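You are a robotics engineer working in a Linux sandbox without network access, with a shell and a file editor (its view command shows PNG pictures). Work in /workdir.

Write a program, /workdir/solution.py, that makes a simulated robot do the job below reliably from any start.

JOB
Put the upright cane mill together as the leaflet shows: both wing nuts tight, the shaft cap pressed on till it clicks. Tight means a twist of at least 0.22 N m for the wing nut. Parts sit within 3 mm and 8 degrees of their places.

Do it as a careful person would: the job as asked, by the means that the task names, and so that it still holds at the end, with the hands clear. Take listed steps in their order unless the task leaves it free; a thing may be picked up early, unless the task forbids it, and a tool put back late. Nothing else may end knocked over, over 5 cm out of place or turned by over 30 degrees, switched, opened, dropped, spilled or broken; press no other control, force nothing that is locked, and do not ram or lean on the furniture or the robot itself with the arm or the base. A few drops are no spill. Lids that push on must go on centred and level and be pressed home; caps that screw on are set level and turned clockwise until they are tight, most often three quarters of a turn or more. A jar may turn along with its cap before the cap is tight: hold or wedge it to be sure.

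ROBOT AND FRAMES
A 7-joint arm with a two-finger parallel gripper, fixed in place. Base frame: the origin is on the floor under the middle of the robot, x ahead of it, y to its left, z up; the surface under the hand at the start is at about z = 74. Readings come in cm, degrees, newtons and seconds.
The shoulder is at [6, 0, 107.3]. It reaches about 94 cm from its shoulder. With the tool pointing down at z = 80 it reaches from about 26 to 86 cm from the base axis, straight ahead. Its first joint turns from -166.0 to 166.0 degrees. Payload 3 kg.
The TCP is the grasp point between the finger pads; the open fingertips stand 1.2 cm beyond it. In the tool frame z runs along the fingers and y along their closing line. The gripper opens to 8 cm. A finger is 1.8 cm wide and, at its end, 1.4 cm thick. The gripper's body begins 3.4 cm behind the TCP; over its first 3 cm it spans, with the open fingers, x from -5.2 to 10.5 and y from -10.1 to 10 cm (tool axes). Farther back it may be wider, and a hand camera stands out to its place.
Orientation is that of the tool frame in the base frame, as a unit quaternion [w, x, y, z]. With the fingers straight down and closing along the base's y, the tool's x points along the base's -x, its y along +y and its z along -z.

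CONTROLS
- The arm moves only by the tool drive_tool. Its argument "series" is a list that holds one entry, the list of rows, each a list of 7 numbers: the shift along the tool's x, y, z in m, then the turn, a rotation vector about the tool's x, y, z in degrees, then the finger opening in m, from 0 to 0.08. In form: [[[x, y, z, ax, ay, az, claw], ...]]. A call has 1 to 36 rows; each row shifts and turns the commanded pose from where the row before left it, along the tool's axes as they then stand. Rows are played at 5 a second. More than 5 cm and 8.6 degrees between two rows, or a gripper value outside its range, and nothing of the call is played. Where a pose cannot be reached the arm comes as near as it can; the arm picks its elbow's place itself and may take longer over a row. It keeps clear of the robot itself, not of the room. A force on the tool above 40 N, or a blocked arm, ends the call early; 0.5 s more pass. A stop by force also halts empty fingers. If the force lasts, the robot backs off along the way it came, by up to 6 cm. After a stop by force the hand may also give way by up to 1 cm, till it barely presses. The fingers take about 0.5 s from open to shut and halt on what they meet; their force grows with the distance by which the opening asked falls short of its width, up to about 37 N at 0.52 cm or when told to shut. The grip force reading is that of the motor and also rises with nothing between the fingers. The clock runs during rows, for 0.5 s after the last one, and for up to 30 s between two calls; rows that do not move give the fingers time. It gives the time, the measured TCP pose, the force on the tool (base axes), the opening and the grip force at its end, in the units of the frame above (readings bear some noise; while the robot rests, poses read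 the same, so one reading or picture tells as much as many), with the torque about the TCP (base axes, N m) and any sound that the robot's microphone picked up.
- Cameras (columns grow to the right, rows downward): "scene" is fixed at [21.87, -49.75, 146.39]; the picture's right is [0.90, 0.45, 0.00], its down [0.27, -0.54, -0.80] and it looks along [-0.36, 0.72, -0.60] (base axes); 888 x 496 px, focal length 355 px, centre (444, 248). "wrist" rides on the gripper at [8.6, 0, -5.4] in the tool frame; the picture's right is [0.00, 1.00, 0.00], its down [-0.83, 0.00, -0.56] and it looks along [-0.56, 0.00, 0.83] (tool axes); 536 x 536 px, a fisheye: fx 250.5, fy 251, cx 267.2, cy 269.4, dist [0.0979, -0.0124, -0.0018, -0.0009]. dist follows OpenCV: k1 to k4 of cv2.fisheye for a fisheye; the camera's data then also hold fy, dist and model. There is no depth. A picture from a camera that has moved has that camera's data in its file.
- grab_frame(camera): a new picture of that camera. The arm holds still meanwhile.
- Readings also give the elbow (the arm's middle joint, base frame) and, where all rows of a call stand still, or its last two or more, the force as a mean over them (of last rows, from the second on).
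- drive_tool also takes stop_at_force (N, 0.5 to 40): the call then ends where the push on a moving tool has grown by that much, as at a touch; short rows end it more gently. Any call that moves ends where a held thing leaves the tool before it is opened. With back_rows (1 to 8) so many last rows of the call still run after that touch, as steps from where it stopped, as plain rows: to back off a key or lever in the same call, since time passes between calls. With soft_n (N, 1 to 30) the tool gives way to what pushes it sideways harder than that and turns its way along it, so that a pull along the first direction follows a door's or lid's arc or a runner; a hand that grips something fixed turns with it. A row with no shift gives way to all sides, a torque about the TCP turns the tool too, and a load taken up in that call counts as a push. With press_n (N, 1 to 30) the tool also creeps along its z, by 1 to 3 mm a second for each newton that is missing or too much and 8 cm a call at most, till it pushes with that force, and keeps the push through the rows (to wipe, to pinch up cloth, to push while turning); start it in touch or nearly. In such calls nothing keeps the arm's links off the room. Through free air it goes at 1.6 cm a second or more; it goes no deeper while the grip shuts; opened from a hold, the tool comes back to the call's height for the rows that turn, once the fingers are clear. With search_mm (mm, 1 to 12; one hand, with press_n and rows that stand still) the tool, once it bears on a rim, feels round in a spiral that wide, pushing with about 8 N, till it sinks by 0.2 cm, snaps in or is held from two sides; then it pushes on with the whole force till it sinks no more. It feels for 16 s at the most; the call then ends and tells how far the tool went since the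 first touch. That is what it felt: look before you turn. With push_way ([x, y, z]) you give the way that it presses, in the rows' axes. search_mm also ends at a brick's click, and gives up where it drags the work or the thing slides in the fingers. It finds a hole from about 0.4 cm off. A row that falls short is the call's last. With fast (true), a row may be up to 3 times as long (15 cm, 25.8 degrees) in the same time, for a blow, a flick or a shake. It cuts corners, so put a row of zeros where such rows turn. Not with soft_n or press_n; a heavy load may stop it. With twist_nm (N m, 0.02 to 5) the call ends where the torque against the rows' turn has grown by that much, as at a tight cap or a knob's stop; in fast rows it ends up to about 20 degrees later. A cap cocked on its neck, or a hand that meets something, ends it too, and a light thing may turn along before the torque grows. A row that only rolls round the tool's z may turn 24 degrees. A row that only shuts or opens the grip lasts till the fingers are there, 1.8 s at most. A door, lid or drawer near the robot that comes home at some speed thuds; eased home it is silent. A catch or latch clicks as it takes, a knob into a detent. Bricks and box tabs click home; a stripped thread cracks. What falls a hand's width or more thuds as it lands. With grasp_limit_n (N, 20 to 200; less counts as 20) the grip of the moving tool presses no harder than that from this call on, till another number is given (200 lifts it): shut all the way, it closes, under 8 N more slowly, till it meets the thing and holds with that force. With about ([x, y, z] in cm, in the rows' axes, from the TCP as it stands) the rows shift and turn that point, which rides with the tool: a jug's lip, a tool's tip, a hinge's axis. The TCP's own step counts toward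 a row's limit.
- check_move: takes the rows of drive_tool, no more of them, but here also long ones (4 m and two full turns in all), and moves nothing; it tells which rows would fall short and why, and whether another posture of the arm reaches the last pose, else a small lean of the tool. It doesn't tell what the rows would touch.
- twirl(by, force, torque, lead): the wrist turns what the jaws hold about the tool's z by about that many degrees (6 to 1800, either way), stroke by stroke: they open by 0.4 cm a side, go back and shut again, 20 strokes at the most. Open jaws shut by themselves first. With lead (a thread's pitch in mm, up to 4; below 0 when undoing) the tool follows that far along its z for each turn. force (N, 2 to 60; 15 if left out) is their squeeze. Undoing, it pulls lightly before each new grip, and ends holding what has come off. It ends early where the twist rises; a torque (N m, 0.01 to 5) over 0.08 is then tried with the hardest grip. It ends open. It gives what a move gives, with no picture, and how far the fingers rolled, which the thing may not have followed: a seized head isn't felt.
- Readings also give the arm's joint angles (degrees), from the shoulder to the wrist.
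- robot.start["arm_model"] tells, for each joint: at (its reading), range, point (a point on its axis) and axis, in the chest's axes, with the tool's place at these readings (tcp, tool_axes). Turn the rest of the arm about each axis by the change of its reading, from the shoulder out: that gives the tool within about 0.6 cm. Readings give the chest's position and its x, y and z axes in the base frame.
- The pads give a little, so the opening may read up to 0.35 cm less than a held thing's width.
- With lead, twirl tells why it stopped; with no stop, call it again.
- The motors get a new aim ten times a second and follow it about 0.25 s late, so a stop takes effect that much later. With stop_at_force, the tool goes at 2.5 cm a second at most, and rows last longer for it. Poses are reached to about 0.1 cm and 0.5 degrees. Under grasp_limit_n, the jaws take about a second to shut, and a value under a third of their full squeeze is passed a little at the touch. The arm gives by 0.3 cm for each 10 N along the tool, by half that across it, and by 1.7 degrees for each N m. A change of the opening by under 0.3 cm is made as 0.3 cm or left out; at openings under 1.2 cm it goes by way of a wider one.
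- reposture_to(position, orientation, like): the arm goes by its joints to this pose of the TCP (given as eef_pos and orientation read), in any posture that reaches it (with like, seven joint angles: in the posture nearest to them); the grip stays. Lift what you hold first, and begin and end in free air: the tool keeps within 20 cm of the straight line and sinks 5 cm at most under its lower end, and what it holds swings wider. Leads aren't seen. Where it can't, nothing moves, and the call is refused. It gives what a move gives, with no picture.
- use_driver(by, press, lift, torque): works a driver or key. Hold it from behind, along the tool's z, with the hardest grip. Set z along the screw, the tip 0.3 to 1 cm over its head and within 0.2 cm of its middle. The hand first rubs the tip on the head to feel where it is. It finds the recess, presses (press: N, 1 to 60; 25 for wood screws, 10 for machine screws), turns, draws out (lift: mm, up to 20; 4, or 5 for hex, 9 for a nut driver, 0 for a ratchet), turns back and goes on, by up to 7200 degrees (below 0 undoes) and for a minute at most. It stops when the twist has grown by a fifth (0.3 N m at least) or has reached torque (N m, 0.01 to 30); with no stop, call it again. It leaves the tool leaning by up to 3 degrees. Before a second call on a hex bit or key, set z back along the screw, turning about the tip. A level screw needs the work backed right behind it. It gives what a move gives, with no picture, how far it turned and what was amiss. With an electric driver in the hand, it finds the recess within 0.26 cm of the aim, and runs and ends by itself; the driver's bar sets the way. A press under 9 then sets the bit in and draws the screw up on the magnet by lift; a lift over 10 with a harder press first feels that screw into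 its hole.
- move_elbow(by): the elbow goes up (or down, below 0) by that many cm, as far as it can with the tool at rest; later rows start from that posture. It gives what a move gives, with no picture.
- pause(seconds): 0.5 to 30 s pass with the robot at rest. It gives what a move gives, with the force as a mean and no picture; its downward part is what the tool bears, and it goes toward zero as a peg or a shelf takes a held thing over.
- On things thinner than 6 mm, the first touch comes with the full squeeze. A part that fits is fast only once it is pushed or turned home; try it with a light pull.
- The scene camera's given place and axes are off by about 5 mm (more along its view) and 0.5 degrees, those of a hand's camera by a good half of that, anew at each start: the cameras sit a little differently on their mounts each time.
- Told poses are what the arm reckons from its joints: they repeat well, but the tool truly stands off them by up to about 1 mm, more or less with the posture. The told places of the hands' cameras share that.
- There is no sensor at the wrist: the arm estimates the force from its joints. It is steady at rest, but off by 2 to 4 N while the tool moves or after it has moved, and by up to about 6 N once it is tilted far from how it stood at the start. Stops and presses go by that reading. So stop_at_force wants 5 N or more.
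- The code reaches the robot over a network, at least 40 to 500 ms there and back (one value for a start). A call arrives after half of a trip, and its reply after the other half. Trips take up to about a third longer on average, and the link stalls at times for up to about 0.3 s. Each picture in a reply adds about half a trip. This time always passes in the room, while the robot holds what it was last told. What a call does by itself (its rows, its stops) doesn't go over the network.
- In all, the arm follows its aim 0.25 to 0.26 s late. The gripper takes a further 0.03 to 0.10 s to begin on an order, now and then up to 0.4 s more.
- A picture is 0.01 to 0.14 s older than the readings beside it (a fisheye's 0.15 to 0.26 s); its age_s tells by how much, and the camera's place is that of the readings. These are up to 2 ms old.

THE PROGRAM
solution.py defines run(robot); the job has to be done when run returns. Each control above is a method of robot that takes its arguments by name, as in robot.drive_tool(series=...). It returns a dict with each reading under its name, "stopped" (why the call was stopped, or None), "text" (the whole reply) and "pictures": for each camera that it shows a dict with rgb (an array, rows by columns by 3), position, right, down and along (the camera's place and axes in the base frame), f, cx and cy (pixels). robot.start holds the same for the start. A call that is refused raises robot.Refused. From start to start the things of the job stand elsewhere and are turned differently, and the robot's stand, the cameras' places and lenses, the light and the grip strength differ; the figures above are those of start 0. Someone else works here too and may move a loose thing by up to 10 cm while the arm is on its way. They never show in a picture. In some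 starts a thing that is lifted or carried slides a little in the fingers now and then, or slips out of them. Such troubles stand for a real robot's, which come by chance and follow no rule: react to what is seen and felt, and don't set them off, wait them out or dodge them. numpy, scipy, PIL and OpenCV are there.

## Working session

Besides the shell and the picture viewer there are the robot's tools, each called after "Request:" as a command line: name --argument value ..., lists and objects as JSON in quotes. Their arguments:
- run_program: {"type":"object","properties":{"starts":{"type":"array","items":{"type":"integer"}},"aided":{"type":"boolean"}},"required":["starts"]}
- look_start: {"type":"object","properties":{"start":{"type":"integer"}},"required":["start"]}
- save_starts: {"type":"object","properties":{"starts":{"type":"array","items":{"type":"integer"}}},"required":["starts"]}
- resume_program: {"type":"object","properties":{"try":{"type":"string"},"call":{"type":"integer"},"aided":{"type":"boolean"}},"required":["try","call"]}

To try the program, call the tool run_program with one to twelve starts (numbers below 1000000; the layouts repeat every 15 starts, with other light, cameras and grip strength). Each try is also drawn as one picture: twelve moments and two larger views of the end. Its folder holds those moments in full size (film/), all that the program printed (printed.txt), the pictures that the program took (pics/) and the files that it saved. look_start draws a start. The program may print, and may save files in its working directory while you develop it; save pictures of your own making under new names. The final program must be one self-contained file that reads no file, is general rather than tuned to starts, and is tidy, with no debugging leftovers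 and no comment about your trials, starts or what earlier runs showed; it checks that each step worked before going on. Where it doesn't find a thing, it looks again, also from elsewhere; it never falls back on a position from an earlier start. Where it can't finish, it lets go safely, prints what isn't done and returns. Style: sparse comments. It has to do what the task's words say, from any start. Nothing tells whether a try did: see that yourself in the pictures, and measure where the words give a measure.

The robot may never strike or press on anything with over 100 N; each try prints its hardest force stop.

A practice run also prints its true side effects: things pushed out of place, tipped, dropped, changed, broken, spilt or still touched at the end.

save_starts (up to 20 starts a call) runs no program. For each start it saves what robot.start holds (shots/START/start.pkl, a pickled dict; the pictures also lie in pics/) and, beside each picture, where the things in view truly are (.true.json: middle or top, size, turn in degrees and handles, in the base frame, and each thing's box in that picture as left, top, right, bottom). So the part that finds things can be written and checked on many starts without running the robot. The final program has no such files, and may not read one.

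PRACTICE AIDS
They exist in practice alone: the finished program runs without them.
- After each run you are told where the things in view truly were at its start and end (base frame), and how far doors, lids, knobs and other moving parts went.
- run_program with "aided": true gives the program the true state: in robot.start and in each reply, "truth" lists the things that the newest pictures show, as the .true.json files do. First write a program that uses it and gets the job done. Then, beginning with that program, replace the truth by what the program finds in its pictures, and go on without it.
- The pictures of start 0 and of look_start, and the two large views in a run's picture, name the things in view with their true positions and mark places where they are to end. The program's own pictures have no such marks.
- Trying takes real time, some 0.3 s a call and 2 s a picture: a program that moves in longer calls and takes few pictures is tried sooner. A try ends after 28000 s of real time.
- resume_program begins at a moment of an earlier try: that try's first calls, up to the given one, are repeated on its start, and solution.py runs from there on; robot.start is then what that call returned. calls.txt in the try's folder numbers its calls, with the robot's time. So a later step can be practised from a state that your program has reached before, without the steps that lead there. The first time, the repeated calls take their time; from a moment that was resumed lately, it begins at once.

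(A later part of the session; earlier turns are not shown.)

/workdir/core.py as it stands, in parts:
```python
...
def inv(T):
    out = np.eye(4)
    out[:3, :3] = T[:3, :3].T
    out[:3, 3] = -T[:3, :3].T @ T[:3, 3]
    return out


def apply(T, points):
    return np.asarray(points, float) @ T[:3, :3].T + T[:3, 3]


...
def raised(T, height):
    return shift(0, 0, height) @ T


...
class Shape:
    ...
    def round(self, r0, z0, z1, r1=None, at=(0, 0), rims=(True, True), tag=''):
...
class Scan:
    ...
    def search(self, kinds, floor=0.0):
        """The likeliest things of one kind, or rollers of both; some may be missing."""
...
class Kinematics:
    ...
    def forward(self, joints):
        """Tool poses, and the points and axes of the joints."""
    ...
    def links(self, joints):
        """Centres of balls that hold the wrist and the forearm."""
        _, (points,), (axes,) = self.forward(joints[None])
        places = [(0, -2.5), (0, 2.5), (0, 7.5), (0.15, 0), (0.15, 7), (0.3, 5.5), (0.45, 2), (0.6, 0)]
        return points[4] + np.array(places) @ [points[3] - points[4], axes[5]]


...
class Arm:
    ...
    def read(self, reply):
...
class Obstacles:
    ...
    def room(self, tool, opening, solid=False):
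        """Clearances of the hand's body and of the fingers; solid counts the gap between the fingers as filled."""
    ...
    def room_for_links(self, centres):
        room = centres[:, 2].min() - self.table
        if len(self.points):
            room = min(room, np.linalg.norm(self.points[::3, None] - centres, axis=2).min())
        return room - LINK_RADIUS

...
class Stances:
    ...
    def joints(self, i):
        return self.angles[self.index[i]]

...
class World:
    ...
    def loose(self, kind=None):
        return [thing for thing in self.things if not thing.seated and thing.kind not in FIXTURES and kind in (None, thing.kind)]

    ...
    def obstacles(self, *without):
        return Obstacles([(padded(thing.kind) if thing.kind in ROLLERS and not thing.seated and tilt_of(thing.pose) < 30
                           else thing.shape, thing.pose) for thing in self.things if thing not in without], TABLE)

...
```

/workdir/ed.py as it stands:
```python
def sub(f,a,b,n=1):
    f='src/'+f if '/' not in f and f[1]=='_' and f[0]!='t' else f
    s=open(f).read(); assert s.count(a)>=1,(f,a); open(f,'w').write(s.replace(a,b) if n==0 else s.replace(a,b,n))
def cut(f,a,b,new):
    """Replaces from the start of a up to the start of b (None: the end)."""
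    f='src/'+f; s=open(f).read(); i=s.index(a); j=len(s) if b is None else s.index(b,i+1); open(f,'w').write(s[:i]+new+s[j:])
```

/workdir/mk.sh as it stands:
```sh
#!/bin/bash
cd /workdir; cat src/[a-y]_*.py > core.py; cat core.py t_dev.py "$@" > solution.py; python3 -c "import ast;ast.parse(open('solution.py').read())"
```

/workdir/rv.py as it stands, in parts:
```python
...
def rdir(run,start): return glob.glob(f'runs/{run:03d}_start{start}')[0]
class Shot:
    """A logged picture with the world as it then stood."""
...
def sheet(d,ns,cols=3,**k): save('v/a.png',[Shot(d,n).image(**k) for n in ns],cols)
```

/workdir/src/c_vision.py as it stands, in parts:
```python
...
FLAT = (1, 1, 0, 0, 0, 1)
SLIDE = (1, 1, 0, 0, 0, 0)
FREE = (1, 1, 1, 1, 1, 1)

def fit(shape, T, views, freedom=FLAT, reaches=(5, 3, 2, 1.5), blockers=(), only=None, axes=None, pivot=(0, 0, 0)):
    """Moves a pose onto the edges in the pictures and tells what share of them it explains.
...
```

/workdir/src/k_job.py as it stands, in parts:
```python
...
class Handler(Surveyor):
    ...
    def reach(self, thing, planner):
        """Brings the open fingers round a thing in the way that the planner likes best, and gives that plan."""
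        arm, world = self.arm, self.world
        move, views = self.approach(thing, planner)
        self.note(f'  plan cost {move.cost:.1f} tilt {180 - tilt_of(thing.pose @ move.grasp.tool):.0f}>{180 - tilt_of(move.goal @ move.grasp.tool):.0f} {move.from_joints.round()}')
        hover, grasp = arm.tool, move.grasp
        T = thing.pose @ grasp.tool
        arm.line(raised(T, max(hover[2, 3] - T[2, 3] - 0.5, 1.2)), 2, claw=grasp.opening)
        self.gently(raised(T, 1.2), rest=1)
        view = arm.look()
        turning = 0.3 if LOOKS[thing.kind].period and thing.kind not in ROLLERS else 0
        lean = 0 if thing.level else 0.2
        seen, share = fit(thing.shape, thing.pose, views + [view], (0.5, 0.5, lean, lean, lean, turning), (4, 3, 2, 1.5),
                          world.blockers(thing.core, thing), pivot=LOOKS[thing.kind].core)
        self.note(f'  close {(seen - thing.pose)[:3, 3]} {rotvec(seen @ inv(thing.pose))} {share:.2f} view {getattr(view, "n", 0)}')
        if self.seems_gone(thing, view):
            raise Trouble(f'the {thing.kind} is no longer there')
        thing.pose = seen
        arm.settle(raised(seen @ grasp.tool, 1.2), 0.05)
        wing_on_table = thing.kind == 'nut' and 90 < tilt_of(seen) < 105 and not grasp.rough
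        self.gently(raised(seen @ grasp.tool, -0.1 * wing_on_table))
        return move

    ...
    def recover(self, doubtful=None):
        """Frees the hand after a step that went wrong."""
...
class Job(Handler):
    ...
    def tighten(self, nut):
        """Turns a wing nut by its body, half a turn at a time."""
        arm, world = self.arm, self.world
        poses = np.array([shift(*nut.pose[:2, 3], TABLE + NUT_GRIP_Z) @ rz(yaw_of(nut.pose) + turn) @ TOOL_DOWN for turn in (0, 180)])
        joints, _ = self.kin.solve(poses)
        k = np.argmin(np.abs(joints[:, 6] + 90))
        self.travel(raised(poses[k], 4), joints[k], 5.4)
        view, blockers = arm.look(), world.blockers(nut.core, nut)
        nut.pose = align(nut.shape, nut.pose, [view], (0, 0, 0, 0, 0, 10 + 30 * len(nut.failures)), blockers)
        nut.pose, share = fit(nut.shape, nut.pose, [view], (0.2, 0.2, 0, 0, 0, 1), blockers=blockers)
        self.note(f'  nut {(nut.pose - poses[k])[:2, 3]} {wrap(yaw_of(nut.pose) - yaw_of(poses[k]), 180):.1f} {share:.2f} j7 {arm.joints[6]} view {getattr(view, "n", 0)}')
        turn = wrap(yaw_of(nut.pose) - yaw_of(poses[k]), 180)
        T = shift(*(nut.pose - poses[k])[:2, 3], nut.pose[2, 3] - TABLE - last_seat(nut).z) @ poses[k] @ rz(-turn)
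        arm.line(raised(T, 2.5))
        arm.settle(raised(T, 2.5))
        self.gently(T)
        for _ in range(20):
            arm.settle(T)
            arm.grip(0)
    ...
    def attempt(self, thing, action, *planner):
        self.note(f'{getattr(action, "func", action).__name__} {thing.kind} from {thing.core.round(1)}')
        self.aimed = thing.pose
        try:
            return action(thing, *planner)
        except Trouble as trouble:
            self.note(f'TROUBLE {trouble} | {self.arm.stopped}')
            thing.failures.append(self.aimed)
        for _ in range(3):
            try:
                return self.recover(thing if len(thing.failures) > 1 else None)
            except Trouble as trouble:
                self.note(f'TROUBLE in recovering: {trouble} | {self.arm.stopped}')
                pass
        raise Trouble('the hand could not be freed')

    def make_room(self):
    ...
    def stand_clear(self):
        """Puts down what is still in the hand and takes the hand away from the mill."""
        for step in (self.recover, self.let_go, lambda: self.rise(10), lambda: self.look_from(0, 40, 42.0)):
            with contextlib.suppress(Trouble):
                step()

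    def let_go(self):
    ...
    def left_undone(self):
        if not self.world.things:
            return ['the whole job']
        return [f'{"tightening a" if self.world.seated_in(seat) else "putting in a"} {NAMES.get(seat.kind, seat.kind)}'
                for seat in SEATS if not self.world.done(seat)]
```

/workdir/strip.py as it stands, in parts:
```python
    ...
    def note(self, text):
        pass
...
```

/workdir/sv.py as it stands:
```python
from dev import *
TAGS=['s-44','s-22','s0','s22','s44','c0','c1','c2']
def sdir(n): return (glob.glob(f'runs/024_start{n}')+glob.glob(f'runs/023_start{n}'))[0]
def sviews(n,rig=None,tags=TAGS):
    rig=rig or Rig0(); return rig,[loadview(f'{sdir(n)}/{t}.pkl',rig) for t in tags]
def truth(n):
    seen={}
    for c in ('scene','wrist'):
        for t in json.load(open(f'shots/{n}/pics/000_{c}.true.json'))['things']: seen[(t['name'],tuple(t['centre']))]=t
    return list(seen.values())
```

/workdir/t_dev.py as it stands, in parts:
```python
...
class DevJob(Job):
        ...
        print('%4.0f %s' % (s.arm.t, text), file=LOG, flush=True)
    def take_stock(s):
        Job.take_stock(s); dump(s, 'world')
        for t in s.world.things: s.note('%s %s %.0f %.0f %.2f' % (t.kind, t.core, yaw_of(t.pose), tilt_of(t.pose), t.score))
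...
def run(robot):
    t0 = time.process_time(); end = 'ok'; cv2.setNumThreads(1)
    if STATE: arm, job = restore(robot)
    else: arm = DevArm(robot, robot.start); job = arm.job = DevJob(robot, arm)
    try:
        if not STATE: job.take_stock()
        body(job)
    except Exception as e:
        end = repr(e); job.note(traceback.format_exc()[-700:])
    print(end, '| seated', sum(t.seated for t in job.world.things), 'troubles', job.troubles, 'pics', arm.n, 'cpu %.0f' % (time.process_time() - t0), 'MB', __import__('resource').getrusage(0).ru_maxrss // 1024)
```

```bash
cd /workdir && rm -f v/a.png; python3 -c "
from rv import *
np.set_printoptions(precision=2,suppress=True,linewidth=200)
d=rdir(34,98)
sheet(d,[58,59,60],3,size=426,g=.8)
s=Shot(d,59); w=s.world; print(s.joints, s.view.tool, s.kin.limits.T)
p=w.loose('plate')[0]; print(p.pose, apply(inv(w.frame),p.core))
ob=w.obstacles(p); T=raised(s.view.tool,-1.2)
print(ob.room(T,5.84), ob.room(T,4.6), ob.room_for_links(s.kin.links(s.joints)))
print(s.kin.forward(s.joints[None])[1])
"; grep -B5 -A3 "passed its limit" runs/032_start83/log.txt runs/031_start68/log.txt runs/032_start82/log.txt runs/032_start87/log.txt runs/031_start73/log.txt -h | sed 's/(the readings.*one//' | cut -c1-170; grep -A7 "mount plate" runs/030_start53/log.txt runs/029_start38/log.txt -h| cut -c1-150
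```

```text
[-12.6  23.   20.  144.9  46.8  16.9  49.6] [[-0.02  1.   -0.01 48.53]
 [ 0.94  0.02  0.34  6.79]
 [ 0.34 -0.   -0.94 76.83]
 [ 0.    0.    0.    1.  ]] [[-164.  -99. -164.    6. -164.  -33. -209.]
 [ 164.   99.  164.  174.  164.  179.  119.]]
[[-0.01 -1.    0.   48.6 ]
 [ 1.   -0.01  0.    8.86]
 [ 0.    0.    1.   74.  ]
 [ 0.    0.    0.    1.  ]] [  5.09 -13.32   0.71]
(0.4678382873535156, np.float64(0.3729699350238832)) (0.4678382873535156, np.float64(0.3779292456052389)) 9.772052852240432
[[[  6.    -0.01 107.31]
  [  6.    -0.01 107.31]
  [ 18.05  -2.7  136.4 ]
  [ 25.63  -1.51 133.37]
  [ 41.95   4.96  98.23]
  [ 41.95   4.96  98.23]
  [ 48.64   3.35  86.21]]]
 585 mount plate from [48.7  8.8 74.7]
 593     travel [  6.   8.   0. 148.  44.  29.  56.] for [  7.   8.   0. 148.  44.  29.  56.] off 0.07 0.2 
 593   seen plate moved [-0.03 -0.04  0.  ] turn [0.   0.   0.03] share 0.65 colour 0.90
 593   plan cost 3.7 tilt 20>20 [ -2.  24.  10. 143.  56.  19.  42.]
 599   close [ 0.03 -0.    0.  ] [ 0.    0.   -0.02] 0.53 view 73
 607    ! stopped in row 1: the force on the tool passed its limit at 40 N  [] [48.29  6.8  76.16] [-6.4  5.  -0.6] 4.58
 607   grip 4.58 for 4.64 off [-0.29  0.4   0.51]
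 619     travel [ 13.  12.   8. 115. -21.  64. -58.] for [ 21.  11.  -0. 115. -19.  64. -59.] off 0.06 0.2 
 619 DROP plate at [ 0.85 -2.22 23.14]
--
 755 mount plate from [48.7  8.9 74.7]
 768     travel [ 16.   8. -10. 148.  46.  30.  55.] for [  7.   8.   0. 148.  44.  29.  56.] off 0.07 0.4 
 768   seen plate moved [-0.03 -0.05  0.  ] turn [ 0.    0.   -0.07] share 0.68 colour 0.89
 768   plan cost 3.7 tilt 20>20 [ -2.  25.  11. 143.  56.  19.  42.]
 775   close [0.   0.03 0.  ] [0.   0.   0.03] 0.59 view 105
 780    ! stopped in row 1: the force on the tool passed its limit at 40 N  [] [48.63  6.64 75.64] [-1.5 -0.5 -2. ] 4.6
 780   grip 4.6 for 4.64 off [0.07 0.06 0.09]
 791     travel [ 28.  16.  -7. 110. -19.  64. -59.] for [ 21.  15.  -0. 110. -20.  64. -58.] off 0.16 0.2 
 791   in hand [-0.15  0.    0.11] [-0.02 -0.9   0.57] 0.67/0.67 w 4.6 view 106
--
 244     travel [  1.  18.  10. 144.  -9.  18.  34.] for [ 13.  17.   0. 145.   0.  18.  28.] off 0.13 0.3 
 244   seen bush moved [-0.03 -0.05  0.  ] turn [0. 0. 0.] share 0.58 colour 0.78
 252     travel [   2.    7.   10.  146.   -2.   26. -136.] for [  13.    7.    0.  146.    0.   27. -137.] off 0.12 0.2 
 252   seen bush moved [-0.  0.  0.] turn [0. 0. 0.] share 0.59 colour 0.83
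 264   pressed [-0.   -0.    0.08] F [-1.4 -1.   8. ] way [-6.36 -6.36  0.  ] tilt 0
 267    ! stopped in row 12: the force on the tool passed its limit at 43 N  [] [48.28  8.49 77.47] [ 1.5 -0.5  0.3] 0.0
 267   dragged [-2.06 -1.71  0.13] F [ 1.5 -0.5  0.3] stopped in row 12: the force on the tool passed its limit at 43 N 
 269 looking for the bush near [47.5  6.8 75.3]
 273     travel [   0.  -17.    9.  148.    4.   49. -144.] for [   9.  -16.    0.  148.    0.   49. -141.] off 0.09 0.1 
 276     travel [ -12.  -14.   -2.  145.   18.   54. -115.] for [ -13.  -14.    0.  145.   18.   54. -115.] off 0.02 0.2 
--
 198 fetch nut from [52.  52.  74.7]
 211     travel [45. 54.  1. 77. 12. 60. 41.] for [46. 54.  0. 77. 13. 60. 40.] off 0.12 0.2 
 211   seen nut moved [ 0.04 -0.05  0.  ] turn [ 0.    0.   -0.21] share 0.52 colour 0.84
 211   plan cost 3.5 tilt 15>15 [45. 57.  1. 75. 12. 58. 40.]
 214   close [0.01 0.01 0.  ] [-0.    0.   -0.07] 0.51 view 32
 216    ! stopped in row 1: the force on the tool passed its limit at 40 N  [] [52.12 52.42 75.86] [0.6 0.2 1.2] 1.67
 216   grip 1.67 for 1.92 off [-0.1   0.04  0.29]
 218    ! stopped in row 3: the held thing left the tool; the commanded pose is now the measured one [] [52.13 52.45 78.3 ] [-0.4 -0.3 -1. ] 0.0
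 218 TROUBLE the nut slipped out | stopped in row 3: the held thing left the tool; the commanded pose is now the measured one
--
 299   16.0 (array([ 57.4, -30.8,  74.8]), 97, '1.43 0.55')
 302     travel [-48.  24.  18. 116. -11.  41. -83.] for [-31.  23.   0. 116.   0.  41. -91.] off 0.06 0.3 
 308     travel [-28.  14.   0. 129.   0.  36.  32.] for [-27.  14.   0. 130.  -0.  36.  33.] off 0.13 0.2 
 308   close (array([ 57.5, -30.8,  74.8]), 97, '1.48 0.54')
 308 mount long from [75.9 15.4 76.3]
 317    ! stopped in row 28: the force on the tool passed its limit at 40 N  [] [76.06 14.64 82.64] [0.6 1.  0.2] 7.48
 317 TROUBLE stopped on the way: stopped in row 28: the force on the tool passed its limit at 40 N 
 319 mount long from [75.9 15.4 76.3]
 329     travel [-8. 58. 16. 74. 27. 60. 62.] for [ 3. 57.  0. 74. 41. 64. 56.] off 0.07 0.4 
 329   seen long moved [ 0.89 -0.22 -0.13] turn [ -1.14  -9.64 -16.35] share 0.16 colour 0.74
1707 mount plate from [48.6  8.8 74.7]
1720     travel [ 40.  10. -33. 147.  51.  33.  52.] for [  7.   8.   0. 148.  44.  29.  56.] off 0.04 0.2 
1720   seen plate moved [-0.04  0.04  0.  ] turn [ 0.    0.   -0.01] share 0.70 colour 0.87
1720   plan cost 3.7 tilt 20>20 [ -2.  24.  11. 143.  56.  19.  42.]
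1726   close [-0.    0.01  0.  ] [ 0.    0.   -0.02] 0.66 view 202
1730    ! stopped in row 1: the force on the tool passed its limit at 40 N (the readings are from after the stop); the commanded pose is now the measu
1730   grip 4.58 for 4.64 off [0.03 0.03 0.24]
1740     travel [ 48.  16. -29. 112. -12.  61. -64.] for [ 21.  15.  -0. 111. -20.  63. -58.] off 0.18 0.2 
```

View /workdir/v/a.png

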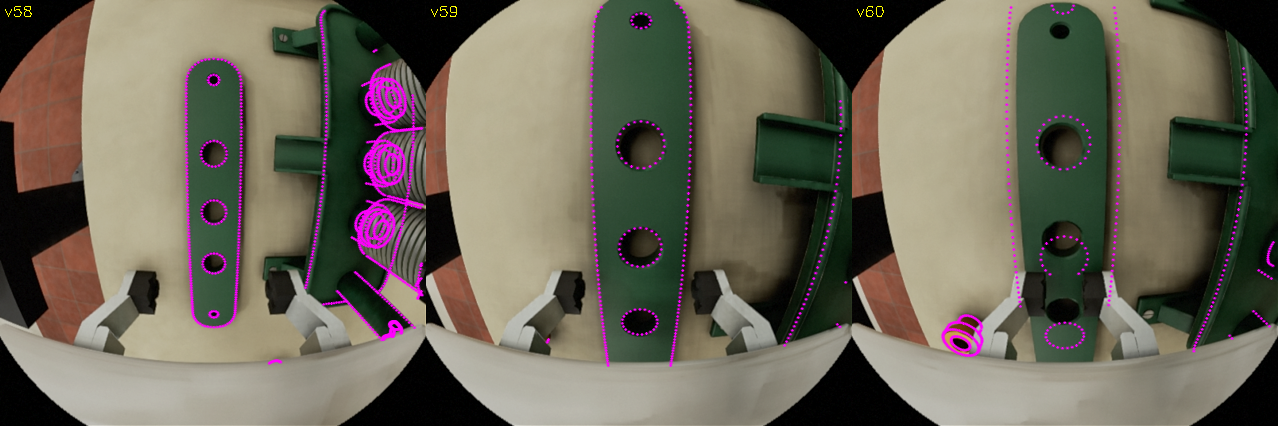

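```bash
cd /workdir && awk '$2>482 && $2<499' runs/034_start98/calls.txt; cat > solution.py <<'E'
import numpy as np
def run(robot):
    def show(tag,r): print(tag, r['t'], r['eef_pos'], r['contact_force'], r['torque'], r['grip_width'], r['joint angles'], (r['stopped'] or '')[:60])
    show('start',robot.start)
    show('pause',robot.pause(seconds=1))
    w=robot.start['grip_width']/100
    show('still',robot.drive_tool(series=[[[0,0,0,0,0,0,w]]*3]))
    for o in (0.054,0.050,0.047,0.044,0.0):
        show('o%.3f'%o,robot.drive_tool(series=[[[0,0,0,0,0,0,o]]]))
    show('pause',robot.pause(seconds=1))
    robot.grab_frame(camera='scene')
E
```

```text
233 482.9 s drive_tool
234 483.0 s grab_frame
235 484.8 s drive_tool
236 488.5 s drive_tool
237 488.5 s grab_frame
238 489.4 s drive_tool
239 490.1 s drive_tool
240 490.9 s drive_tool
241 491.6 s drive_tool
242 492.6 s drive_tool
243 494.6 s drive_tool
244 495.3 s drive_tool
245 496.6 s drive_tool
246 496.7 s grab_frame
```

Request:
resume_program --try "034_start98" --call 242

```text
start 98: the program ran to its end; ended at 502 s after 9 calls; force stops 1, the hardest at 40 N; side effects: yd bridge is still touched; picture: runs/035_start98/film.png
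truly, at the start (base frame, cm): bronze bush middle [40.8, 0.5, 75.1], turned 173.0 degrees; bronze bush middle [41.1, -23.4, 75.1], turned -28.0 degrees; bronze bush middle [74.6, -26.3, 75.1], turned 12.0 degrees; bronze bush middle [48.1, -33.1, 75.1], turned 124.0 degrees; bronze bush middle [48.8, -19.1, 75.1], turned -122.0 degrees; bronze bush middle [58.1, -14.8, 75.1], turned 180.0 degrees; short roller middle [76.3, 34.1, 80.5], turned -68.0 degrees; black gear middle [49.0, -11.0, 75.1], turned -146.0 degrees; long drive roller middle [39.6, 19.0, 82.6], turned -111.0 degrees; black gear middle [68.3, -4.9, 75.1], turned -19.0 degrees; short roller middle [72.6, 19.9, 80.5], turned -12.0 degrees; black gear middle [59.1, -6.5, 75.1], turned -126.0 degrees; green bridge plate middle [48.6, 8.9, 74.7], turned 91.0 degrees; red crank middle [45.7, 46.2, 81.4], turned -93.0 degrees; wing nut middle [68.7, 10.0, 74.7], turned 7.0 degrees; wing nut middle [79.2, -11.4, 74.7], turned -87.0 degrees
truly, at the end (base frame, cm): bronze bush middle [40.8, 0.5, 75.1], turned 173.0 degrees; short roller middle [62.0, 8.9, 84.9], turned -85.0 degrees; black gear middle [62.0, 19.0, 87.5], turned -25.0 degrees; long drive roller middle [62.1, 14.0, 87.0], turned -150.0 degrees; black gear middle [62.0, 8.9, 87.5], turned -25.0 degrees; short roller middle [61.9, 19.0, 84.9], turned -25.0 degrees; black gear middle [62.0, 14.0, 87.5], turned -90.0 degrees; green bridge plate middle [48.6, 8.9, 74.7], turned 91.0 degrees; red crank middle [45.7, 46.2, 81.4], turned -93.0 degrees; wing nut middle [59.4, -42.1, 74.8], turned 1.0 degrees; wing nut middle [79.2, -11.4, 74.7], turned -87.0 degrees; black shaft cap middle [59.8, -28.3, 75.0], turned -85.0 degrees; roller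 block middle [51.6, 45.3, 76.8], turned -93.0 degrees
start 492.6 [48.67, 6.69, 75.69] [1.0, 1.0, 5.7] [-0.36, 0.11, 0.2] 5.88 [-13.4, 25.3, 20.9, 144.1, 48.3, 14.8, 47.5] 
pause 494.2 [48.68, 6.69, 75.68] [0.9, 1.1, 6.3] [-0.38, 0.05, 0.2] 5.88 [-13.4, 25.4, 21.0, 144.1, 48.3, 14.7, 47.4] 
still 495.3 [48.68, 6.69, 75.68] [0.6, 1.3, 6.4] [-0.41, 0.02, 0.19] 5.88 [-13.4, 25.4, 21.0, 144.1, 48.3, 14.7, 47.4] 
o0.054 496.1 [48.68, 6.71, 75.7] [1.6, 1.9, 6.1] [-0.43, 0.08, 0.18] 5.38 [-13.1, 25.3, 20.7, 144.1, 48.1, 14.8, 47.9] 
o0.050 497.4 [48.65, 6.76, 75.69] [3.6, 1.7, 5.2] [-0.39, 0.17, 0.26] 4.98 [-13.6, 25.4, 21.1, 144.1, 48.6, 14.8, 47.4] 
o0.047 498.6 [48.68, 6.71, 75.71] [1.8, 1.1, 6.2] [-0.26, 0.06, 0.21] 4.67 [-13.2, 25.3, 20.7, 144.0, 47.9, 15.2, 47.7] 
o0.044 499.4 [48.67, 6.73, 75.71] [3.7, -0.9, 4.4] [-0.11, 0.07, 0.24] 4.6 [-13.0, 25.2, 20.5, 144.1, 47.8, 15.0, 48.1] 
o0.000 500.6 [48.56, 6.78, 75.7] [-1.3, 0.8, 6.7] [-0.47, -0.44, 0.03] 4.6 [-13.2, 25.2, 20.9, 144.3, 48.3, 14.8, 47.7] 
pause 502.0 [48.57, 6.76, 75.68] [-0.1, 0.4, 6.1] [-0.34, 0.16, 0.01] 4.59 [-13.5, 25.3, 21.1, 144.3, 48.6, 14.6, 47.3] the force on the tool passed its limit at 40 N (the readings
```

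```bash
cd /workdir && python3 - <<'E'
import glob,re,numpy as np,collections
rows=[]
for f in sorted(glob.glob('runs/03[0-4]*/log.txt')):
    L=open(f).read().split('\n'); k=None
    for i,l in enumerate(L):
        m=re.search(r' (mount|fetch) (\w+)',l)
        if m: k=m.group(2)
        if 'plan cost' in l:
            q=[float(x) for x in re.findall(r'-?\d+\.',l[l.index('['):])]
            t0=t1=None; stop=False
            for x in L[i+1:i+6]:
                if ' close [' in x: t0=int(x[:4])
                stop|='passed its limit' in x
                if ' grip ' in x: t1=int(x[:4]); break
            if t0 and t1: rows.append((q[5],q[4],q[3],k,t1-t0,stop,f[5:-8]))
for lo,hi in ((-40,10),(10,15),(15,20),(20,25),(25,30),(30,40),(40,200)):
    r=[x for x in rows if lo<=x[0]<hi]
    if r: print(lo,hi,len(r),'stops',sum(x[5] for x in r),'t',np.mean([x[4] for x in r]).round(1),collections.Counter(x[3] for x in r))
for x in rows:
    if x[0]<24 and abs(x[1])>15 or x[5] or x[3]=='plate' and x[0]<30: print(x)
E
```

```text
-40 10 12 stops 0 t 3.5 Counter({'gear': 5, 'bush': 3, 'nut': 2, 'plate': 1, 'long': 1})
10 15 10 stops 0 t 4.7 Counter({'bush': 5, 'nut': 3, 'plate': 1, 'long': 1})
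15 20 30 stops 3 t 4.5 Counter({'bush': 12, 'nut': 7, 'gear': 5, 'plate': 5, 'cap': 1})
20 25 75 stops 0 t 3.8 Counter({'bush': 27, 'gear': 15, 'plate': 15, 'short': 8, 'cap': 5, 'nut': 4, 'crank': 1})
25 30 72 stops 0 t 3.5 Counter({'bush': 37, 'gear': 10, 'long': 7, 'cap': 6, 'short': 4, 'nut': 4, 'plate': 4})
30 40 133 stops 0 t 3.8 Counter({'bush': 46, 'gear': 46, 'short': 24, 'nut': 6, 'plate': 5, 'long': 5, 'crank': 1})
40 200 409 stops 1 t 3.8 Counter({'gear': 103, 'bush': 98, 'short': 75, 'nut': 60, 'long': 44, 'crank': 20, 'cap': 9})
(19.0, -85.0, 127.0, 'gear', 4, False, '030_start45')
(19.0, -85.0, 127.0, 'gear', 4, False, '030_start45')
(11.0, -36.0, 153.0, 'plate', 3, False, '030_start49')
(5.0, -38.0, 94.0, 'gear', 3, False, '030_start49')
(5.0, -38.0, 94.0, 'gear', 2, False, '030_start49')
(23.0, -102.0, 111.0, 'gear', 3, False, '030_start55')
(21.0, -76.0, 118.0, 'gear', 2, False, '030_start59')
(22.0, 47.0, 136.0, 'plate', 8, False, '031_start60')
(24.0, -46.0, 141.0, 'plate', 3, False, '031_start62')
(15.0, -31.0, 150.0, 'gear', 6, False, '031_start64')
(22.0, -50.0, 149.0, 'plate', 3, False, '031_start64')
(21.0, 60.0, 158.0, 'gear', 3, False, '031_start67')
(24.0, -43.0, 151.0, 'plate', 4, False, '031_start67')
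(19.0, 56.0, 143.0, 'plate', 5, True, '031_start68')
(21.0, 21.0, 68.0, 'gear', 3, False, '031_start70')
(21.0, 95.0, 145.0, 'plate', 3, False, '031_start70')
(24.0, -12.0, 138.0, 'plate', 3, False, '031_start73')
(21.0, 127.0, 124.0, 'gear', 3, False, '031_start74')
(2.0, 34.0, 147.0, 'plate', 2, False, '031_start74')
(17.0, 110.0, 106.0, 'gear', 4, False, '032_start82')
(19.0, 56.0, 143.0, 'plate', 8, True, '032_start83')
(29.0, -33.0, 143.0, 'plate', 7, False, '032_start83')
(23.0, 91.0, 147.0, 'plate', 4, False, '032_start83')
(21.0, 21.0, 68.0, 'gear', 3, False, '032_start85')
(21.0, 95.0, 145.0, 'plate', 6, False, '032_start85')
(58.0, 12.0, 75.0, 'nut', 2, True, '032_start87')
(20.0, 53.0, 143.0, 'plate', 3, False, '032_start87')
(25.0, -12.0, 138.0, 'plate', 4, False, '033_start88')
(15.0, 99.0, 142.0, 'plate', 3, False, '033_start89')
(23.0, 20.0, 124.0, 'bush', 4, False, '033_start90')
(22.0, 47.0, 136.0, 'plate', 6, False, '033_start90')
(28.0, 70.0, 144.0, 'plate', 3, False, '033_start91')
(24.0, -46.0, 141.0, 'plate', 4, False, '033_start92')
(13.0, -19.0, 142.0, 'long', 5, False, '033_start93')
(22.0, -51.0, 149.0, 'plate', 7, False, '033_start94')
(21.0, 21.0, 67.0, 'gear', 4, False, '034_start100')
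(21.0, 95.0, 145.0, 'plate', 4, False, '034_start100')
(25.0, -43.0, 139.0, 'plate', 3, False, '034_start101')
(20.0, 53.0, 143.0, 'plate', 5, False, '034_start102')
(3.0, 19.0, 143.0, 'gear', 4, False, '034_start96')
(23.0, -48.0, 146.0, 'plate', 4, False, '034_start96')
(-7.0, -16.0, 108.0, 'nut', 4, False, '034_start96')
(19.0, 56.0, 143.0, 'plate', 7, True, '034_start98')
(19.0, 56.0, 143.0, 'plate', 3, False, '034_start98')
```

```bash
cd /workdir && cat strip.py build.sh && python3 - <<'E'
from ed import *
sub('k_job.py','''        except Trouble as trouble:
            self.note(f'TROUBLE {trouble} | {self.arm.stopped}')
''','''        except Trouble:
            self.note(f'TROUBLE {__import__("sys").exc_info()[1]} | {self.arm.stopped}')
''')
sub('k_job.py','''            try:
                return self.recover(thing if len(thing.failures) > 1 else None)
            except Trouble as trouble:
                self.note(f'TROUBLE in recovering: {trouble} | {self.arm.stopped}')
                pass
''','''            with contextlib.suppress(Trouble):
                return self.recover(thing if len(thing.failures) > 1 else None)
''')
s=open('t_dev.py').read()
s=s.replace('''    def take_stock(s):
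        Job.take''','''    def recover(s, *a):
        try: return Job.recover(s, *a)
        except Trouble as e:
            s.note(f'TROUBLE in recovering: {e} | {s.arm.stopped}'); raise
    def take_stock(s):
        Job.take''')
s=s.replace('''    print(end,''','''    job.stand_clear(); job.note(f'END {job.left_undone()}')
    print(end,''')
open('t_dev.py','w').write(s)
E
./build.sh; cat > unused.py <<'E'
import ast,re,collections
src=open('solution.py').read(); tree=ast.parse(src)
names=collections.Counter(re.findall(r'\b\w+\b',src))
for n in ast.walk(tree):
    if isinstance(n,(ast.FunctionDef,ast.ClassDef)) and names[n.name]==1: print('unused def',n.name)
    if isinstance(n,ast.FunctionDef):
        st={x.id for x in ast.walk(n) if isinstance(x,ast.Name) and isinstance(x.ctx,ast.Store)}|{a.arg for a in n.args.args}
        ld={x.id for x in ast.walk(n) if isinstance(x,ast.Name) and isinstance(x.ctx,ast.Load)}
        for v in st-ld-{'_','self'}: print('unused var',n.name,v)
for n in tree.body:
    if isinstance(n,ast.Assign):
        for x in ast.walk(n.targets[0]):
            if isinstance(x,ast.Name) and names[x.id]==1: print('unused const',x.id)
attrs_s={x.attr for x in ast.walk(tree) if isinstance(x,ast.Attribute) and isinstance(x.ctx,ast.Store)}
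attrs_l={x.attr for x in ast.walk(tree) if isinstance(x,ast.Attribute) and isinstance(x.ctx,ast.Load)}
print('attrs',attrs_s-attrs_l); print(len(src.split('\n')),'lines; longest',max(map(len,src.split('\n'))))
print([l.strip() for l in src.split('\n') if '#' in l and not l.startswith('# ---')])
E
python3 unused.py; ./mk.sh
```

```text
import re,ast,sys
s=open('core.py').read()+open('src/z_run.py').read()
s=s.replace("""
    def note(self, text):
        pass
""","")
s=re.sub(r"(?m)^ *self\.note\(.*\)\n","",s)
s=re.sub(r"(?m)^.*  # dev\n","",s)
ast.parse(s); assert 'note' not in s and 'getattr' not in s
open('solution.py','w').write(s)
#!/bin/bash
cd /workdir; cat src/[a-y]_*.py > core.py; python3 strip.py
unused var reach share
unused var tighten share
unused const SLIDE
attrs set()
2545 lines; longest 153
['# A rest is a tilt about x and a roll about y. Rests come in groups that are tried together, the usual one first.', 'LINK_RADIUS = 6.3  # with about 1.5 to spare']
```

```bash
cd /workdir && python3 - <<'E'
from ed import *
sub('c_vision.py','SLIDE = (1, 1, 0, 0, 0, 0)\n','')
sub('k_job.py','seen, share = fit(thing.shape, thing.pose, views + [view], (0.5, 0.5, lean, lean, lean, turning), (4, 3, 2, 1.5),\n                          world','seen, _ = fit(thing.shape, thing.pose, views + [view], (0.5, 0.5, lean, lean, lean, turning), (4, 3, 2, 1.5),\n                      world')
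sub('k_job.py','''inv(thing.pose))} {share:.2f} view''','''inv(thing.pose))} {_:.2f} view''')
sub('k_job.py','nut.pose, share = fit(','nut.pose, _ = fit(')
sub('k_job.py','''180):.1f} {share:.2f} j7''','''180):.1f} {_:.2f} j7''')
E
./build.sh && python3 unused.py; ./mk.sh
```

```text
attrs set()
2544 lines; longest 153
['# A rest is a tilt about x and a roll about y. Rests come in groups that are tried together, the usual one first.', 'LINK_RADIUS = 6.3  # with about 1.5 to spare']
```

Request:
run_program --starts '[103,104,105,106,107,109,111,112]'

```text
start 103: the program ran to its end; ended at 1440 s after 740 calls; force stops 0; side effects: none; picture: runs/036_start103/film.png
truly, at the start (base frame, cm): bronze bush middle [52.1, -16.2, 75.1], turned -73.0 degrees; bronze bush middle [51.2, -23.6, 75.1], turned -102.0 degrees; bronze bush middle [45.9, -14.5, 75.1], turned 96.0 degrees; bronze bush middle [40.7, -11.4, 75.1], turned 24.0 degrees; bronze bush middle [67.9, -18.8, 75.1], turned -134.0 degrees; bronze bush middle [60.0, -19.1, 75.1], turned 136.0 degrees; short roller middle [69.2, 60.3, 80.5], turned -112.0 degrees; black gear middle [80.2, -19.2, 75.1], turned 131.0 degrees; long drive roller middle [78.1, 15.2, 79.5], turned -112.0 degrees; black gear middle [69.6, -11.9, 75.1], turned -178.0 degrees; short roller middle [69.8, 51.2, 80.5], turned 69.0 degrees; black gear middle [52.0, -1.5, 75.1], turned 47.0 degrees; green bridge plate middle [44.3, 19.3, 74.7], turned -115.0 degrees; red crank middle [47.2, 47.2, 81.4], turned -86.0 degrees; wing nut middle [62.0, -3.5, 74.7], turned -88.0 degrees; wing nut middle [40.8, -24.5, 74.7], turned 82.0 degrees
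truly, at the end (base frame, cm): bronze bush middle [62.0, 19.0, 89.9], turned 107.0 degrees; bronze bush middle [62.1, 24.2, 89.9], turned 133.0 degrees; bronze bush middle [61.9, 13.9, 89.9], turned 16.0 degrees; short roller middle [61.9, 13.8, 84.9], turned -86.0 degrees; black gear middle [62.1, 24.2, 87.5], turned 154.0 degrees; long drive roller middle [62.1, 19.0, 87.0], turned 90.0 degrees; black gear middle [61.9, 13.9, 87.5], turned -26.0 degrees; short roller middle [62.1, 24.1, 84.9], turned -26.0 degrees; black gear middle [62.1, 19.1, 87.5], turned 90.0 degrees; green bridge plate middle [62.0, 19.0, 89.5], turned -90.0 degrees; red crank middle [62.1, 11.4, 95.6], turned -90.0 degrees; wing nut middle [62.0, 7.5, 91.4], turned -174.0 degrees; wing nut middle [62.0, 30.5, 91.4], turned 126.0 degrees; black shaft cap middle [62.1, 19.0, 95.5], turned -61.0 degrees
ok | seated 17 troubles 4 pics 148 cpu 303 MB 356

start 104: the program ran to its end; ended at 1339 s after 644 calls; force stops 0; side effects: none; picture: runs/036_start104/film.png
truly, at the start (base frame, cm): bronze bush middle [57.8, 6.8, 75.1], turned 27.0 degrees; bronze bush middle [48.3, 13.2, 75.1], turned -58.0 degrees; bronze bush middle [58.1, 39.8, 75.1], turned -31.0 degrees; bronze bush middle [60.9, 13.3, 75.1], turned 11.0 degrees; bronze bush middle [37.4, 22.2, 75.1], turned -97.0 degrees; bronze bush middle [76.8, 25.4, 75.1], turned 170.0 degrees; short roller middle [28.1, 41.5, 80.5], turned -17.0 degrees; black gear middle [61.2, 46.7, 75.1], turned -146.0 degrees; long drive roller middle [29.1, 56.7, 82.8], turned 169.0 degrees; black gear middle [59.8, 25.5, 75.1], turned 62.0 degrees; short roller middle [27.6, 81.9, 80.5], turned 123.0 degrees; black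 gear middle [85.5, 28.6, 75.1], turned -173.0 degrees; green bridge plate middle [9.8, 48.4, 74.7], turned 134.0 degrees; red crank middle [10.2, 59.1, 81.4], turned -45.0 degrees; wing nut middle [49.2, 58.8, 74.7], turned -178.0 degrees; wing nut middle [70.3, 19.9, 74.7], turned 67.0 degrees
truly, at the end (base frame, cm): bronze bush middle [37.4, 50.3, 89.9], turned -58.0 degrees; bronze bush middle [44.6, 43.0, 89.9], turned -137.0 degrees; bronze bush middle [41.1, 46.6, 89.9], turned 50.0 degrees; short roller middle [37.4, 50.3, 84.9], turned 139.0 degrees; black gear middle [41.1, 46.6, 87.5], turned -43.0 degrees; long drive roller middle [41.1, 46.7, 87.0], turned 79.0 degrees; black gear middle [37.4, 50.3, 87.5], turned -161.0 degrees; short roller middle [44.6, 43.1, 84.9], turned -100.0 degrees; black gear middle [44.6, 43.1, 87.5], turned 19.0 degrees; green bridge plate middle [41.0, 46.6, 89.5], turned -45.0 degrees; red crank middle [46.9, 41.6, 95.5], turned -41.0 degrees; wing nut middle [49.1, 38.5, 91.4], turned -147.0 degrees; wing nut middle [32.9, 54.8, 91.4], turned -10.0 degrees; black shaft cap middle [41.2, 46.6, 95.5], turned 156.0 degrees
ok | seated 17 troubles 1 pics 119 cpu 380 MB 356

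start 105: the program ran to its end; ended at 1206 s after 518 calls; force stops 0; side effects: none; picture: runs/036_start105/film.png
truly, at the start (base frame, cm): bronze bush middle [50.0, 19.4, 75.1], turned 155.0 degrees; bronze bush middle [54.4, 37.8, 75.1], turned -163.0 degrees; bronze bush middle [47.4, 36.8, 75.1], turned 148.0 degrees; bronze bush middle [63.4, 36.5, 75.1], turned -157.0 degrees; bronze bush middle [39.3, 23.9, 75.1], turned 60.0 degrees; bronze bush middle [61.7, 48.5, 75.1], turned -165.0 degrees; short roller middle [8.0, 56.7, 80.5], turned -68.0 degrees; black gear middle [79.6, 32.8, 75.1], turned 66.0 degrees; long drive roller middle [6.5, 85.0, 82.6], turned -46.0 degrees; black gear middle [53.7, 26.0, 75.1], turned -114.0 degrees; short roller middle [31.1, 82.5, 80.5], turned -112.0 degrees; black gear middle [69.0, 23.0, 75.1], turned 20.0 degrees; green bridge plate middle [35.0, 37.8, 74.7], turned -46.0 degrees; red crank middle [10.2, 66.2, 81.4], turned -45.0 degrees; wing nut middle [46.5, 64.8, 74.7], turned -139.0 degrees; wing nut middle [58.9, 18.0, 74.7], turned -138.0 degrees
truly, at the end (base frame, cm): bronze bush middle [41.1, 53.7, 89.9], turned 177.0 degrees; bronze bush middle [37.5, 57.3, 89.9], turned 63.0 degrees; bronze bush middle [44.7, 50.1, 89.9], turned -39.0 degrees; short roller middle [37.5, 57.3, 84.9], turned 80.0 degrees; black gear middle [44.6, 50.2, 87.5], turned -161.0 degrees; long drive roller middle [41.0, 53.7, 87.0], turned 75.0 degrees; short roller middle [44.6, 50.2, 84.9], turned -101.0 degrees; green bridge plate middle [41.1, 53.7, 89.5], turned 135.0 degrees; red crank middle [10.2, 66.2, 81.4], turned -45.0 degrees; wing nut middle [49.2, 45.6, 91.4], turned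 -136.0 degrees; wing nut middle [33.7, 57.9, 78.7], turned -99.0 degrees; black shaft cap middle [66.9, 7.7, 75.0], turned 174.0 degrees; roller block middle [14.9, 70.0, 76.8], turned -45.0 degrees
Trouble('the hand could not be freed') | seated 14 troubles 5 pics 123 cpu 635 MB 540

start 106: the program ran to its end; ended at 1221 s after 649 calls; force stops 0; side effects: none; picture: runs/036_start106/film.png
truly, at the start (base frame, cm): bronze bush middle [53.1, 11.3, 75.1], turned -94.0 degrees; bronze bush middle [65.9, 19.0, 75.1], turned -31.0 degrees; bronze bush middle [76.7, 27.5, 75.1], turned 42.0 degrees; bronze bush middle [65.6, 29.5, 75.1], turned 146.0 degrees; bronze bush middle [61.2, 1.8, 75.1], turned -109.0 degrees; bronze bush middle [47.4, 56.5, 75.1], turned -4.0 degrees; short roller middle [38.9, 61.9, 80.5], turned 64.0 degrees; black gear middle [56.6, 34.8, 75.1], turned 62.0 degrees; long drive roller middle [38.2, 77.7, 76.4], turned -39.0 degrees; black gear middle [72.5, 7.1, 75.1], turned 77.0 degrees; short roller middle [10.8, 48.8, 80.5], turned -90.0 degrees; black gear middle [64.1, 40.0, 75.1], turned -38.0 degrees; green bridge plate middle [33.3, 31.3, 74.7], turned 127.0 degrees; red crank middle [13.6, 62.1, 81.4], turned -39.0 degrees; wing nut middle [52.9, 25.6, 74.7], turned 69.0 degrees; wing nut middle [60.3, 25.0, 74.7], turned -62.0 degrees
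truly, at the end (base frame, cm): bronze bush middle [44.6, 43.0, 89.9], turned -9.0 degrees; bronze bush middle [41.1, 46.7, 89.9], turned 90.0 degrees; bronze bush middle [37.3, 50.2, 89.9], turned 126.0 degrees; short roller middle [37.3, 50.2, 84.9], turned 139.0 degrees; black gear middle [41.0, 46.7, 87.5], turned 134.0 degrees; long drive roller middle [41.1, 46.7, 87.0], turned -166.0 degrees; black gear middle [37.3, 50.3, 87.5], turned -161.0 degrees; short roller middle [44.6, 43.0, 84.9], turned 140.0 degrees; black gear middle [44.6, 43.0, 87.5], turned 19.0 degrees; green bridge plate middle [41.0, 46.6, 89.5], turned 135.0 degrees; red crank middle [46.4, 41.3, 95.6], turned -45.0 degrees; wing nut middle [49.2, 38.5, 91.4], turned -143.0 degrees; wing nut middle [32.9, 54.8, 91.4], turned 10.0 degrees; black shaft cap middle [41.1, 46.7, 95.5], turned 53.0 degrees
ok | seated 17 troubles 4 pics 128 cpu 277 MB 354

start 107: the program ran to its end; ended at 1590 s after 699 calls; force stops 0; side effects: none; picture: runs/036_start107/film.png
truly, at the start (base frame, cm): bronze bush middle [52.2, -52.3, 75.1], turned -150.0 degrees; bronze bush middle [55.0, -24.3, 75.1], turned 143.0 degrees; bronze bush middle [38.9, -74.4, 75.1], turned 35.0 degrees; bronze bush middle [34.7, -49.0, 75.1], turned 22.0 degrees; bronze bush middle [15.1, -55.7, 75.1], turned -94.0 degrees; bronze bush middle [23.2, -52.4, 75.1], turned 0.0 degrees; short roller middle [86.2, -27.0, 80.5], turned 59.0 degrees; black gear middle [40.5, -42.3, 75.1], turned 115.0 degrees; long drive roller middle [80.0, -32.8, 76.4], turned 16.0 degrees; black gear middle [69.0, -40.6, 75.1], turned -59.0 degrees; short roller middle [63.8, -0.5, 80.5], turned -127.0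 degrees; black gear middle [35.8, -61.9, 75.1], turned 144.0 degrees; green bridge plate middle [40.3, -27.2, 74.7], turned -130.0 degrees; red crank middle [74.7, -2.6, 81.4], turned -136.0 degrees; wing nut middle [53.6, -59.1, 74.7], turned -137.0 degrees; wing nut middle [50.5, -70.1, 74.7], turned -138.0 degrees
truly, at the end (base frame, cm): bronze bush middle [57.2, -37.4, 89.9], turned 179.0 degrees; bronze bush middle [64.4, -30.3, 89.9], turned 179.0 degrees; bronze bush middle [60.8, -33.9, 89.9], turned -60.0 degrees; short roller middle [57.3, -37.5, 84.9], turned -130.0 degrees; black gear middle [60.8, -33.9, 87.5], turned -135.0 degrees; long drive roller middle [60.8, -33.9, 87.0], turned -75.0 degrees; black gear middle [57.2, -37.4, 87.5], turned -70.0 degrees; short roller middle [64.4, -30.3, 84.9], turned -10.0 degrees; black gear middle [64.4, -30.3, 87.5], turned -71.0 degrees; green bridge plate middle [60.8, -33.9, 89.5], turned -135.0 degrees; red crank middle [55.5, -39.2, 95.6], turned -135.0 degrees; wing nut middle [52.7, -42.1, 91.4], turned 128.0 degrees; wing nut middle [68.9, -25.8, 91.4], turned 120.0 degrees; black shaft cap middle [60.8, -33.9, 95.5], turned 104.0 degrees
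ok | seated 17 troubles 3 pics 131 cpu 362 MB 356

start 109: the program ran to its end; ended at 1485 s after 641 calls; force stops 0; side effects: none; picture: runs/036_start109/film.png
truly, at the start (base frame, cm): bronze bush middle [65.2, 3.0, 75.1], turned -153.0 degrees; bronze bush middle [54.2, 18.1, 75.1], turned 114.0 degrees; bronze bush middle [56.6, 28.2, 75.1], turned 100.0 degrees; bronze bush middle [41.4, 26.4, 75.1], turned -58.0 degrees; bronze bush middle [69.5, 10.0, 75.1], turned -84.0 degrees; bronze bush middle [61.0, 9.7, 75.1], turned 24.0 degrees; short roller middle [15.3, 83.7, 80.5], turned -156.0 degrees; black gear middle [43.0, 15.1, 75.1], turned 128.0 degrees; long drive roller middle [58.9, 48.4, 82.6], turned 111.0 degrees; black gear middle [79.0, 16.2, 75.1], turned -113.0 degrees; short roller middle [32.9, 80.5, 80.5], turned 114.0 degrees; black gear middle [64.5, 20.5, 75.1], turned -7.0 degrees; green bridge plate middle [26.0, 31.9, 74.7], turned -40.0 degrees; red crank middle [6.1, 55.6, 81.4], turned -40.0 degrees; wing nut middle [75.4, 23.2, 74.7], turned -2.0 degrees; wing nut middle [33.6, 38.4, 74.7], turned 108.0 degrees
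truly, at the end (base frame, cm): bronze bush middle [44.6, 43.1, 89.9], turned -166.0 degrees; bronze bush middle [41.0, 46.7, 89.9], turned 135.0 degrees; bronze bush middle [37.4, 50.2, 89.9], turned -72.0 degrees; short roller middle [37.5, 50.2, 84.9], turned 141.0 degrees; black gear middle [41.0, 46.6, 87.5], turned 135.0 degrees; long drive roller middle [41.0, 46.6, 87.0], turned -46.0 degrees; black gear middle [44.6, 43.0, 87.5], turned -160.0 degrees; short roller middle [44.6, 43.0, 84.9], turned -160.0 degrees; black gear middle [37.5, 50.2, 87.5], turned 20.0 degrees; green bridge plate middle [41.0, 46.6, 89.5], turned -45.0 degrees; red crank middle [46.3, 41.2, 95.6], turned -46.0 degrees; wing nut middle [49.2, 38.5, 91.4], turned -143.0 degrees; wing nut middle [32.9, 54.8, 91.4], turned 135.0 degrees; black shaft cap middle [41.0, 46.6, 95.5], turned 127.0 degrees
ok | seated 17 troubles 6 pics 124 cpu 296 MB 354

start 111: the program ran to its end; ended at 1036 s after 576 calls; force stops 0; side effects: none; picture: runs/036_start111/film.png
truly, at the start (base frame, cm): bronze bush middle [55.0, 12.5, 75.1], turned 154.0 degrees; bronze bush middle [57.3, 29.2, 75.1], turned -178.0 degrees; bronze bush middle [53.9, 38.3, 75.1], turned -165.0 degrees; bronze bush middle [46.3, 17.2, 75.1], turned 99.0 degrees; bronze bush middle [50.1, 8.2, 75.1], turned 131.0 degrees; bronze bush middle [47.9, 29.9, 75.1], turned 156.0 degrees; short roller middle [29.8, 78.1, 80.5], turned -12.0 degrees; black gear middle [36.7, 36.7, 75.1], turned 26.0 degrees; long drive roller middle [29.2, 67.7, 82.6], turned -51.0 degrees; black gear middle [62.0, 6.3, 75.1], turned 171.0 degrees; short roller middle [16.7, 84.0, 80.5], turned 99.0 degrees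; black gear middle [78.5, 26.7, 75.1], turned 43.0 degrees; green bridge plate middle [26.7, 33.8, 74.7], turned -39.0 degrees; red crank middle [3.5, 55.7, 81.4], turned -40.0 degrees; wing nut middle [61.9, 50.0, 74.7], turned 71.0 degrees; wing nut middle [65.4, 36.1, 74.7], turned -44.0 degrees
truly, at the end (base frame, cm): bronze bush middle [33.9, 53.8, 89.9], turned -82.0 degrees; bronze bush middle [37.5, 50.2, 89.9], turned 165.0 degrees; bronze bush middle [41.0, 46.6, 89.9], turned 71.0 degrees; short roller middle [33.9, 53.7, 84.9], turned -100.0 degrees; black gear middle [41.1, 46.5, 87.5], turned 19.0 degrees; long drive roller middle [37.5, 50.2, 87.0], turned -105.0 degrees; black gear middle [37.5, 50.2, 87.5], turned 134.0 degrees; short roller middle [41.0, 46.5, 84.9], turned -160.0 degrees; black gear middle [34.0, 53.8, 87.5], turned -160.0 degrees; green bridge plate middle [37.5, 50.2, 89.5], turned -45.0 degrees; red crank middle [42.8, 44.9, 95.6], turned -45.0 degrees; wing nut middle [45.6, 42.1, 91.4], turned -136.0 degrees; wing nut middle [29.4, 58.3, 91.4], turned -10.0 degrees; black shaft cap middle [37.5, 50.2, 95.5], turned 154.0 degrees
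ok | seated 17 troubles 0 pics 91 cpu 166 MB 356

start 112: the program ran to its end; ended at 1384 s after 393 calls; force stops 0; side effects: none; picture: runs/036_start112/film.png
truly, at the start (base frame, cm): bronze bush middle [37.7, -12.4, 75.1], turned 85.0 degrees; bronze bush middle [55.0, -35.2, 75.1], turned -15.0 degrees; bronze bush middle [62.3, -27.5, 75.1], turned 110.0 degrees; bronze bush middle [45.7, 0.3, 75.1], turned -78.0 degrees; bronze bush middle [50.7, 10.0, 75.1], turned 8.0 degrees; bronze bush middle [71.8, -30.3, 75.1], turned -9.0 degrees; short roller middle [47.3, 18.6, 80.5], turned -17.0 degrees; black gear middle [50.1, -10.4, 75.1], turned -119.0 degrees; long drive roller middle [66.6, 58.4, 82.6], turned -65.0 degrees; black gear middle [69.8, -14.6, 75.1], turned 104.0 degrees; short roller middle [67.9, 50.9, 76.4], turned -89.0 degrees; black gear middle [38.0, -5.2, 75.1], turned -60.0 degrees; green bridge plate middle [37.5, 15.8, 74.7], turned -84.0 degrees; red crank middle [42.1, 47.1, 81.4], turned -89.0 degrees; wing nut middle [34.9, -19.0, 74.7], turned -172.0 degrees; wing nut middle [63.4, -3.3, 74.7], turned 164.0 degrees
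truly, at the end (base frame, cm): bronze bush middle [37.7, -12.4, 75.1], turned 85.0 degrees; bronze bush middle [57.0, 19.1, 79.3], turned -28.0 degrees; bronze bush middle [62.3, -27.5, 75.1], turned 110.0 degrees; bronze bush middle [44.5, 3.8, 75.1], turned 8.0 degrees; bronze bush middle [57.0, 8.9, 79.3], turned 68.0 degrees; short roller middle [57.0, 14.0, 84.9], turned -149.0 degrees; black gear middle [50.1, -10.4, 75.1], turned -119.0 degrees; long drive roller middle [66.6, 58.4, 82.6], turned -65.0 degrees; black gear middle [69.8, -14.6, 75.1], turned 104.0 degrees; short roller middle [67.9, 50.9, 76.4], turned -89.0 degrees; black gear middle [38.0, -5.2, 75.1], turned -60.0 degrees; green bridge plate middle [37.2, 15.7, 74.7], turned -83.0 degrees; red crank middle [42.1, 47.1, 81.4], turned -89.0 degrees; wing nut middle [34.9, -19.0, 74.7], turned -172.0 degrees; wing nut middle [46.8, -30.1, 74.8], turned 105.0 degrees; black shaft cap middle [62.6, -9.4, 75.0], turned 52.0 degrees
Trouble('a long could not be put in') | seated 3 troubles 9 pics 114 cpu 980 MB 356
```

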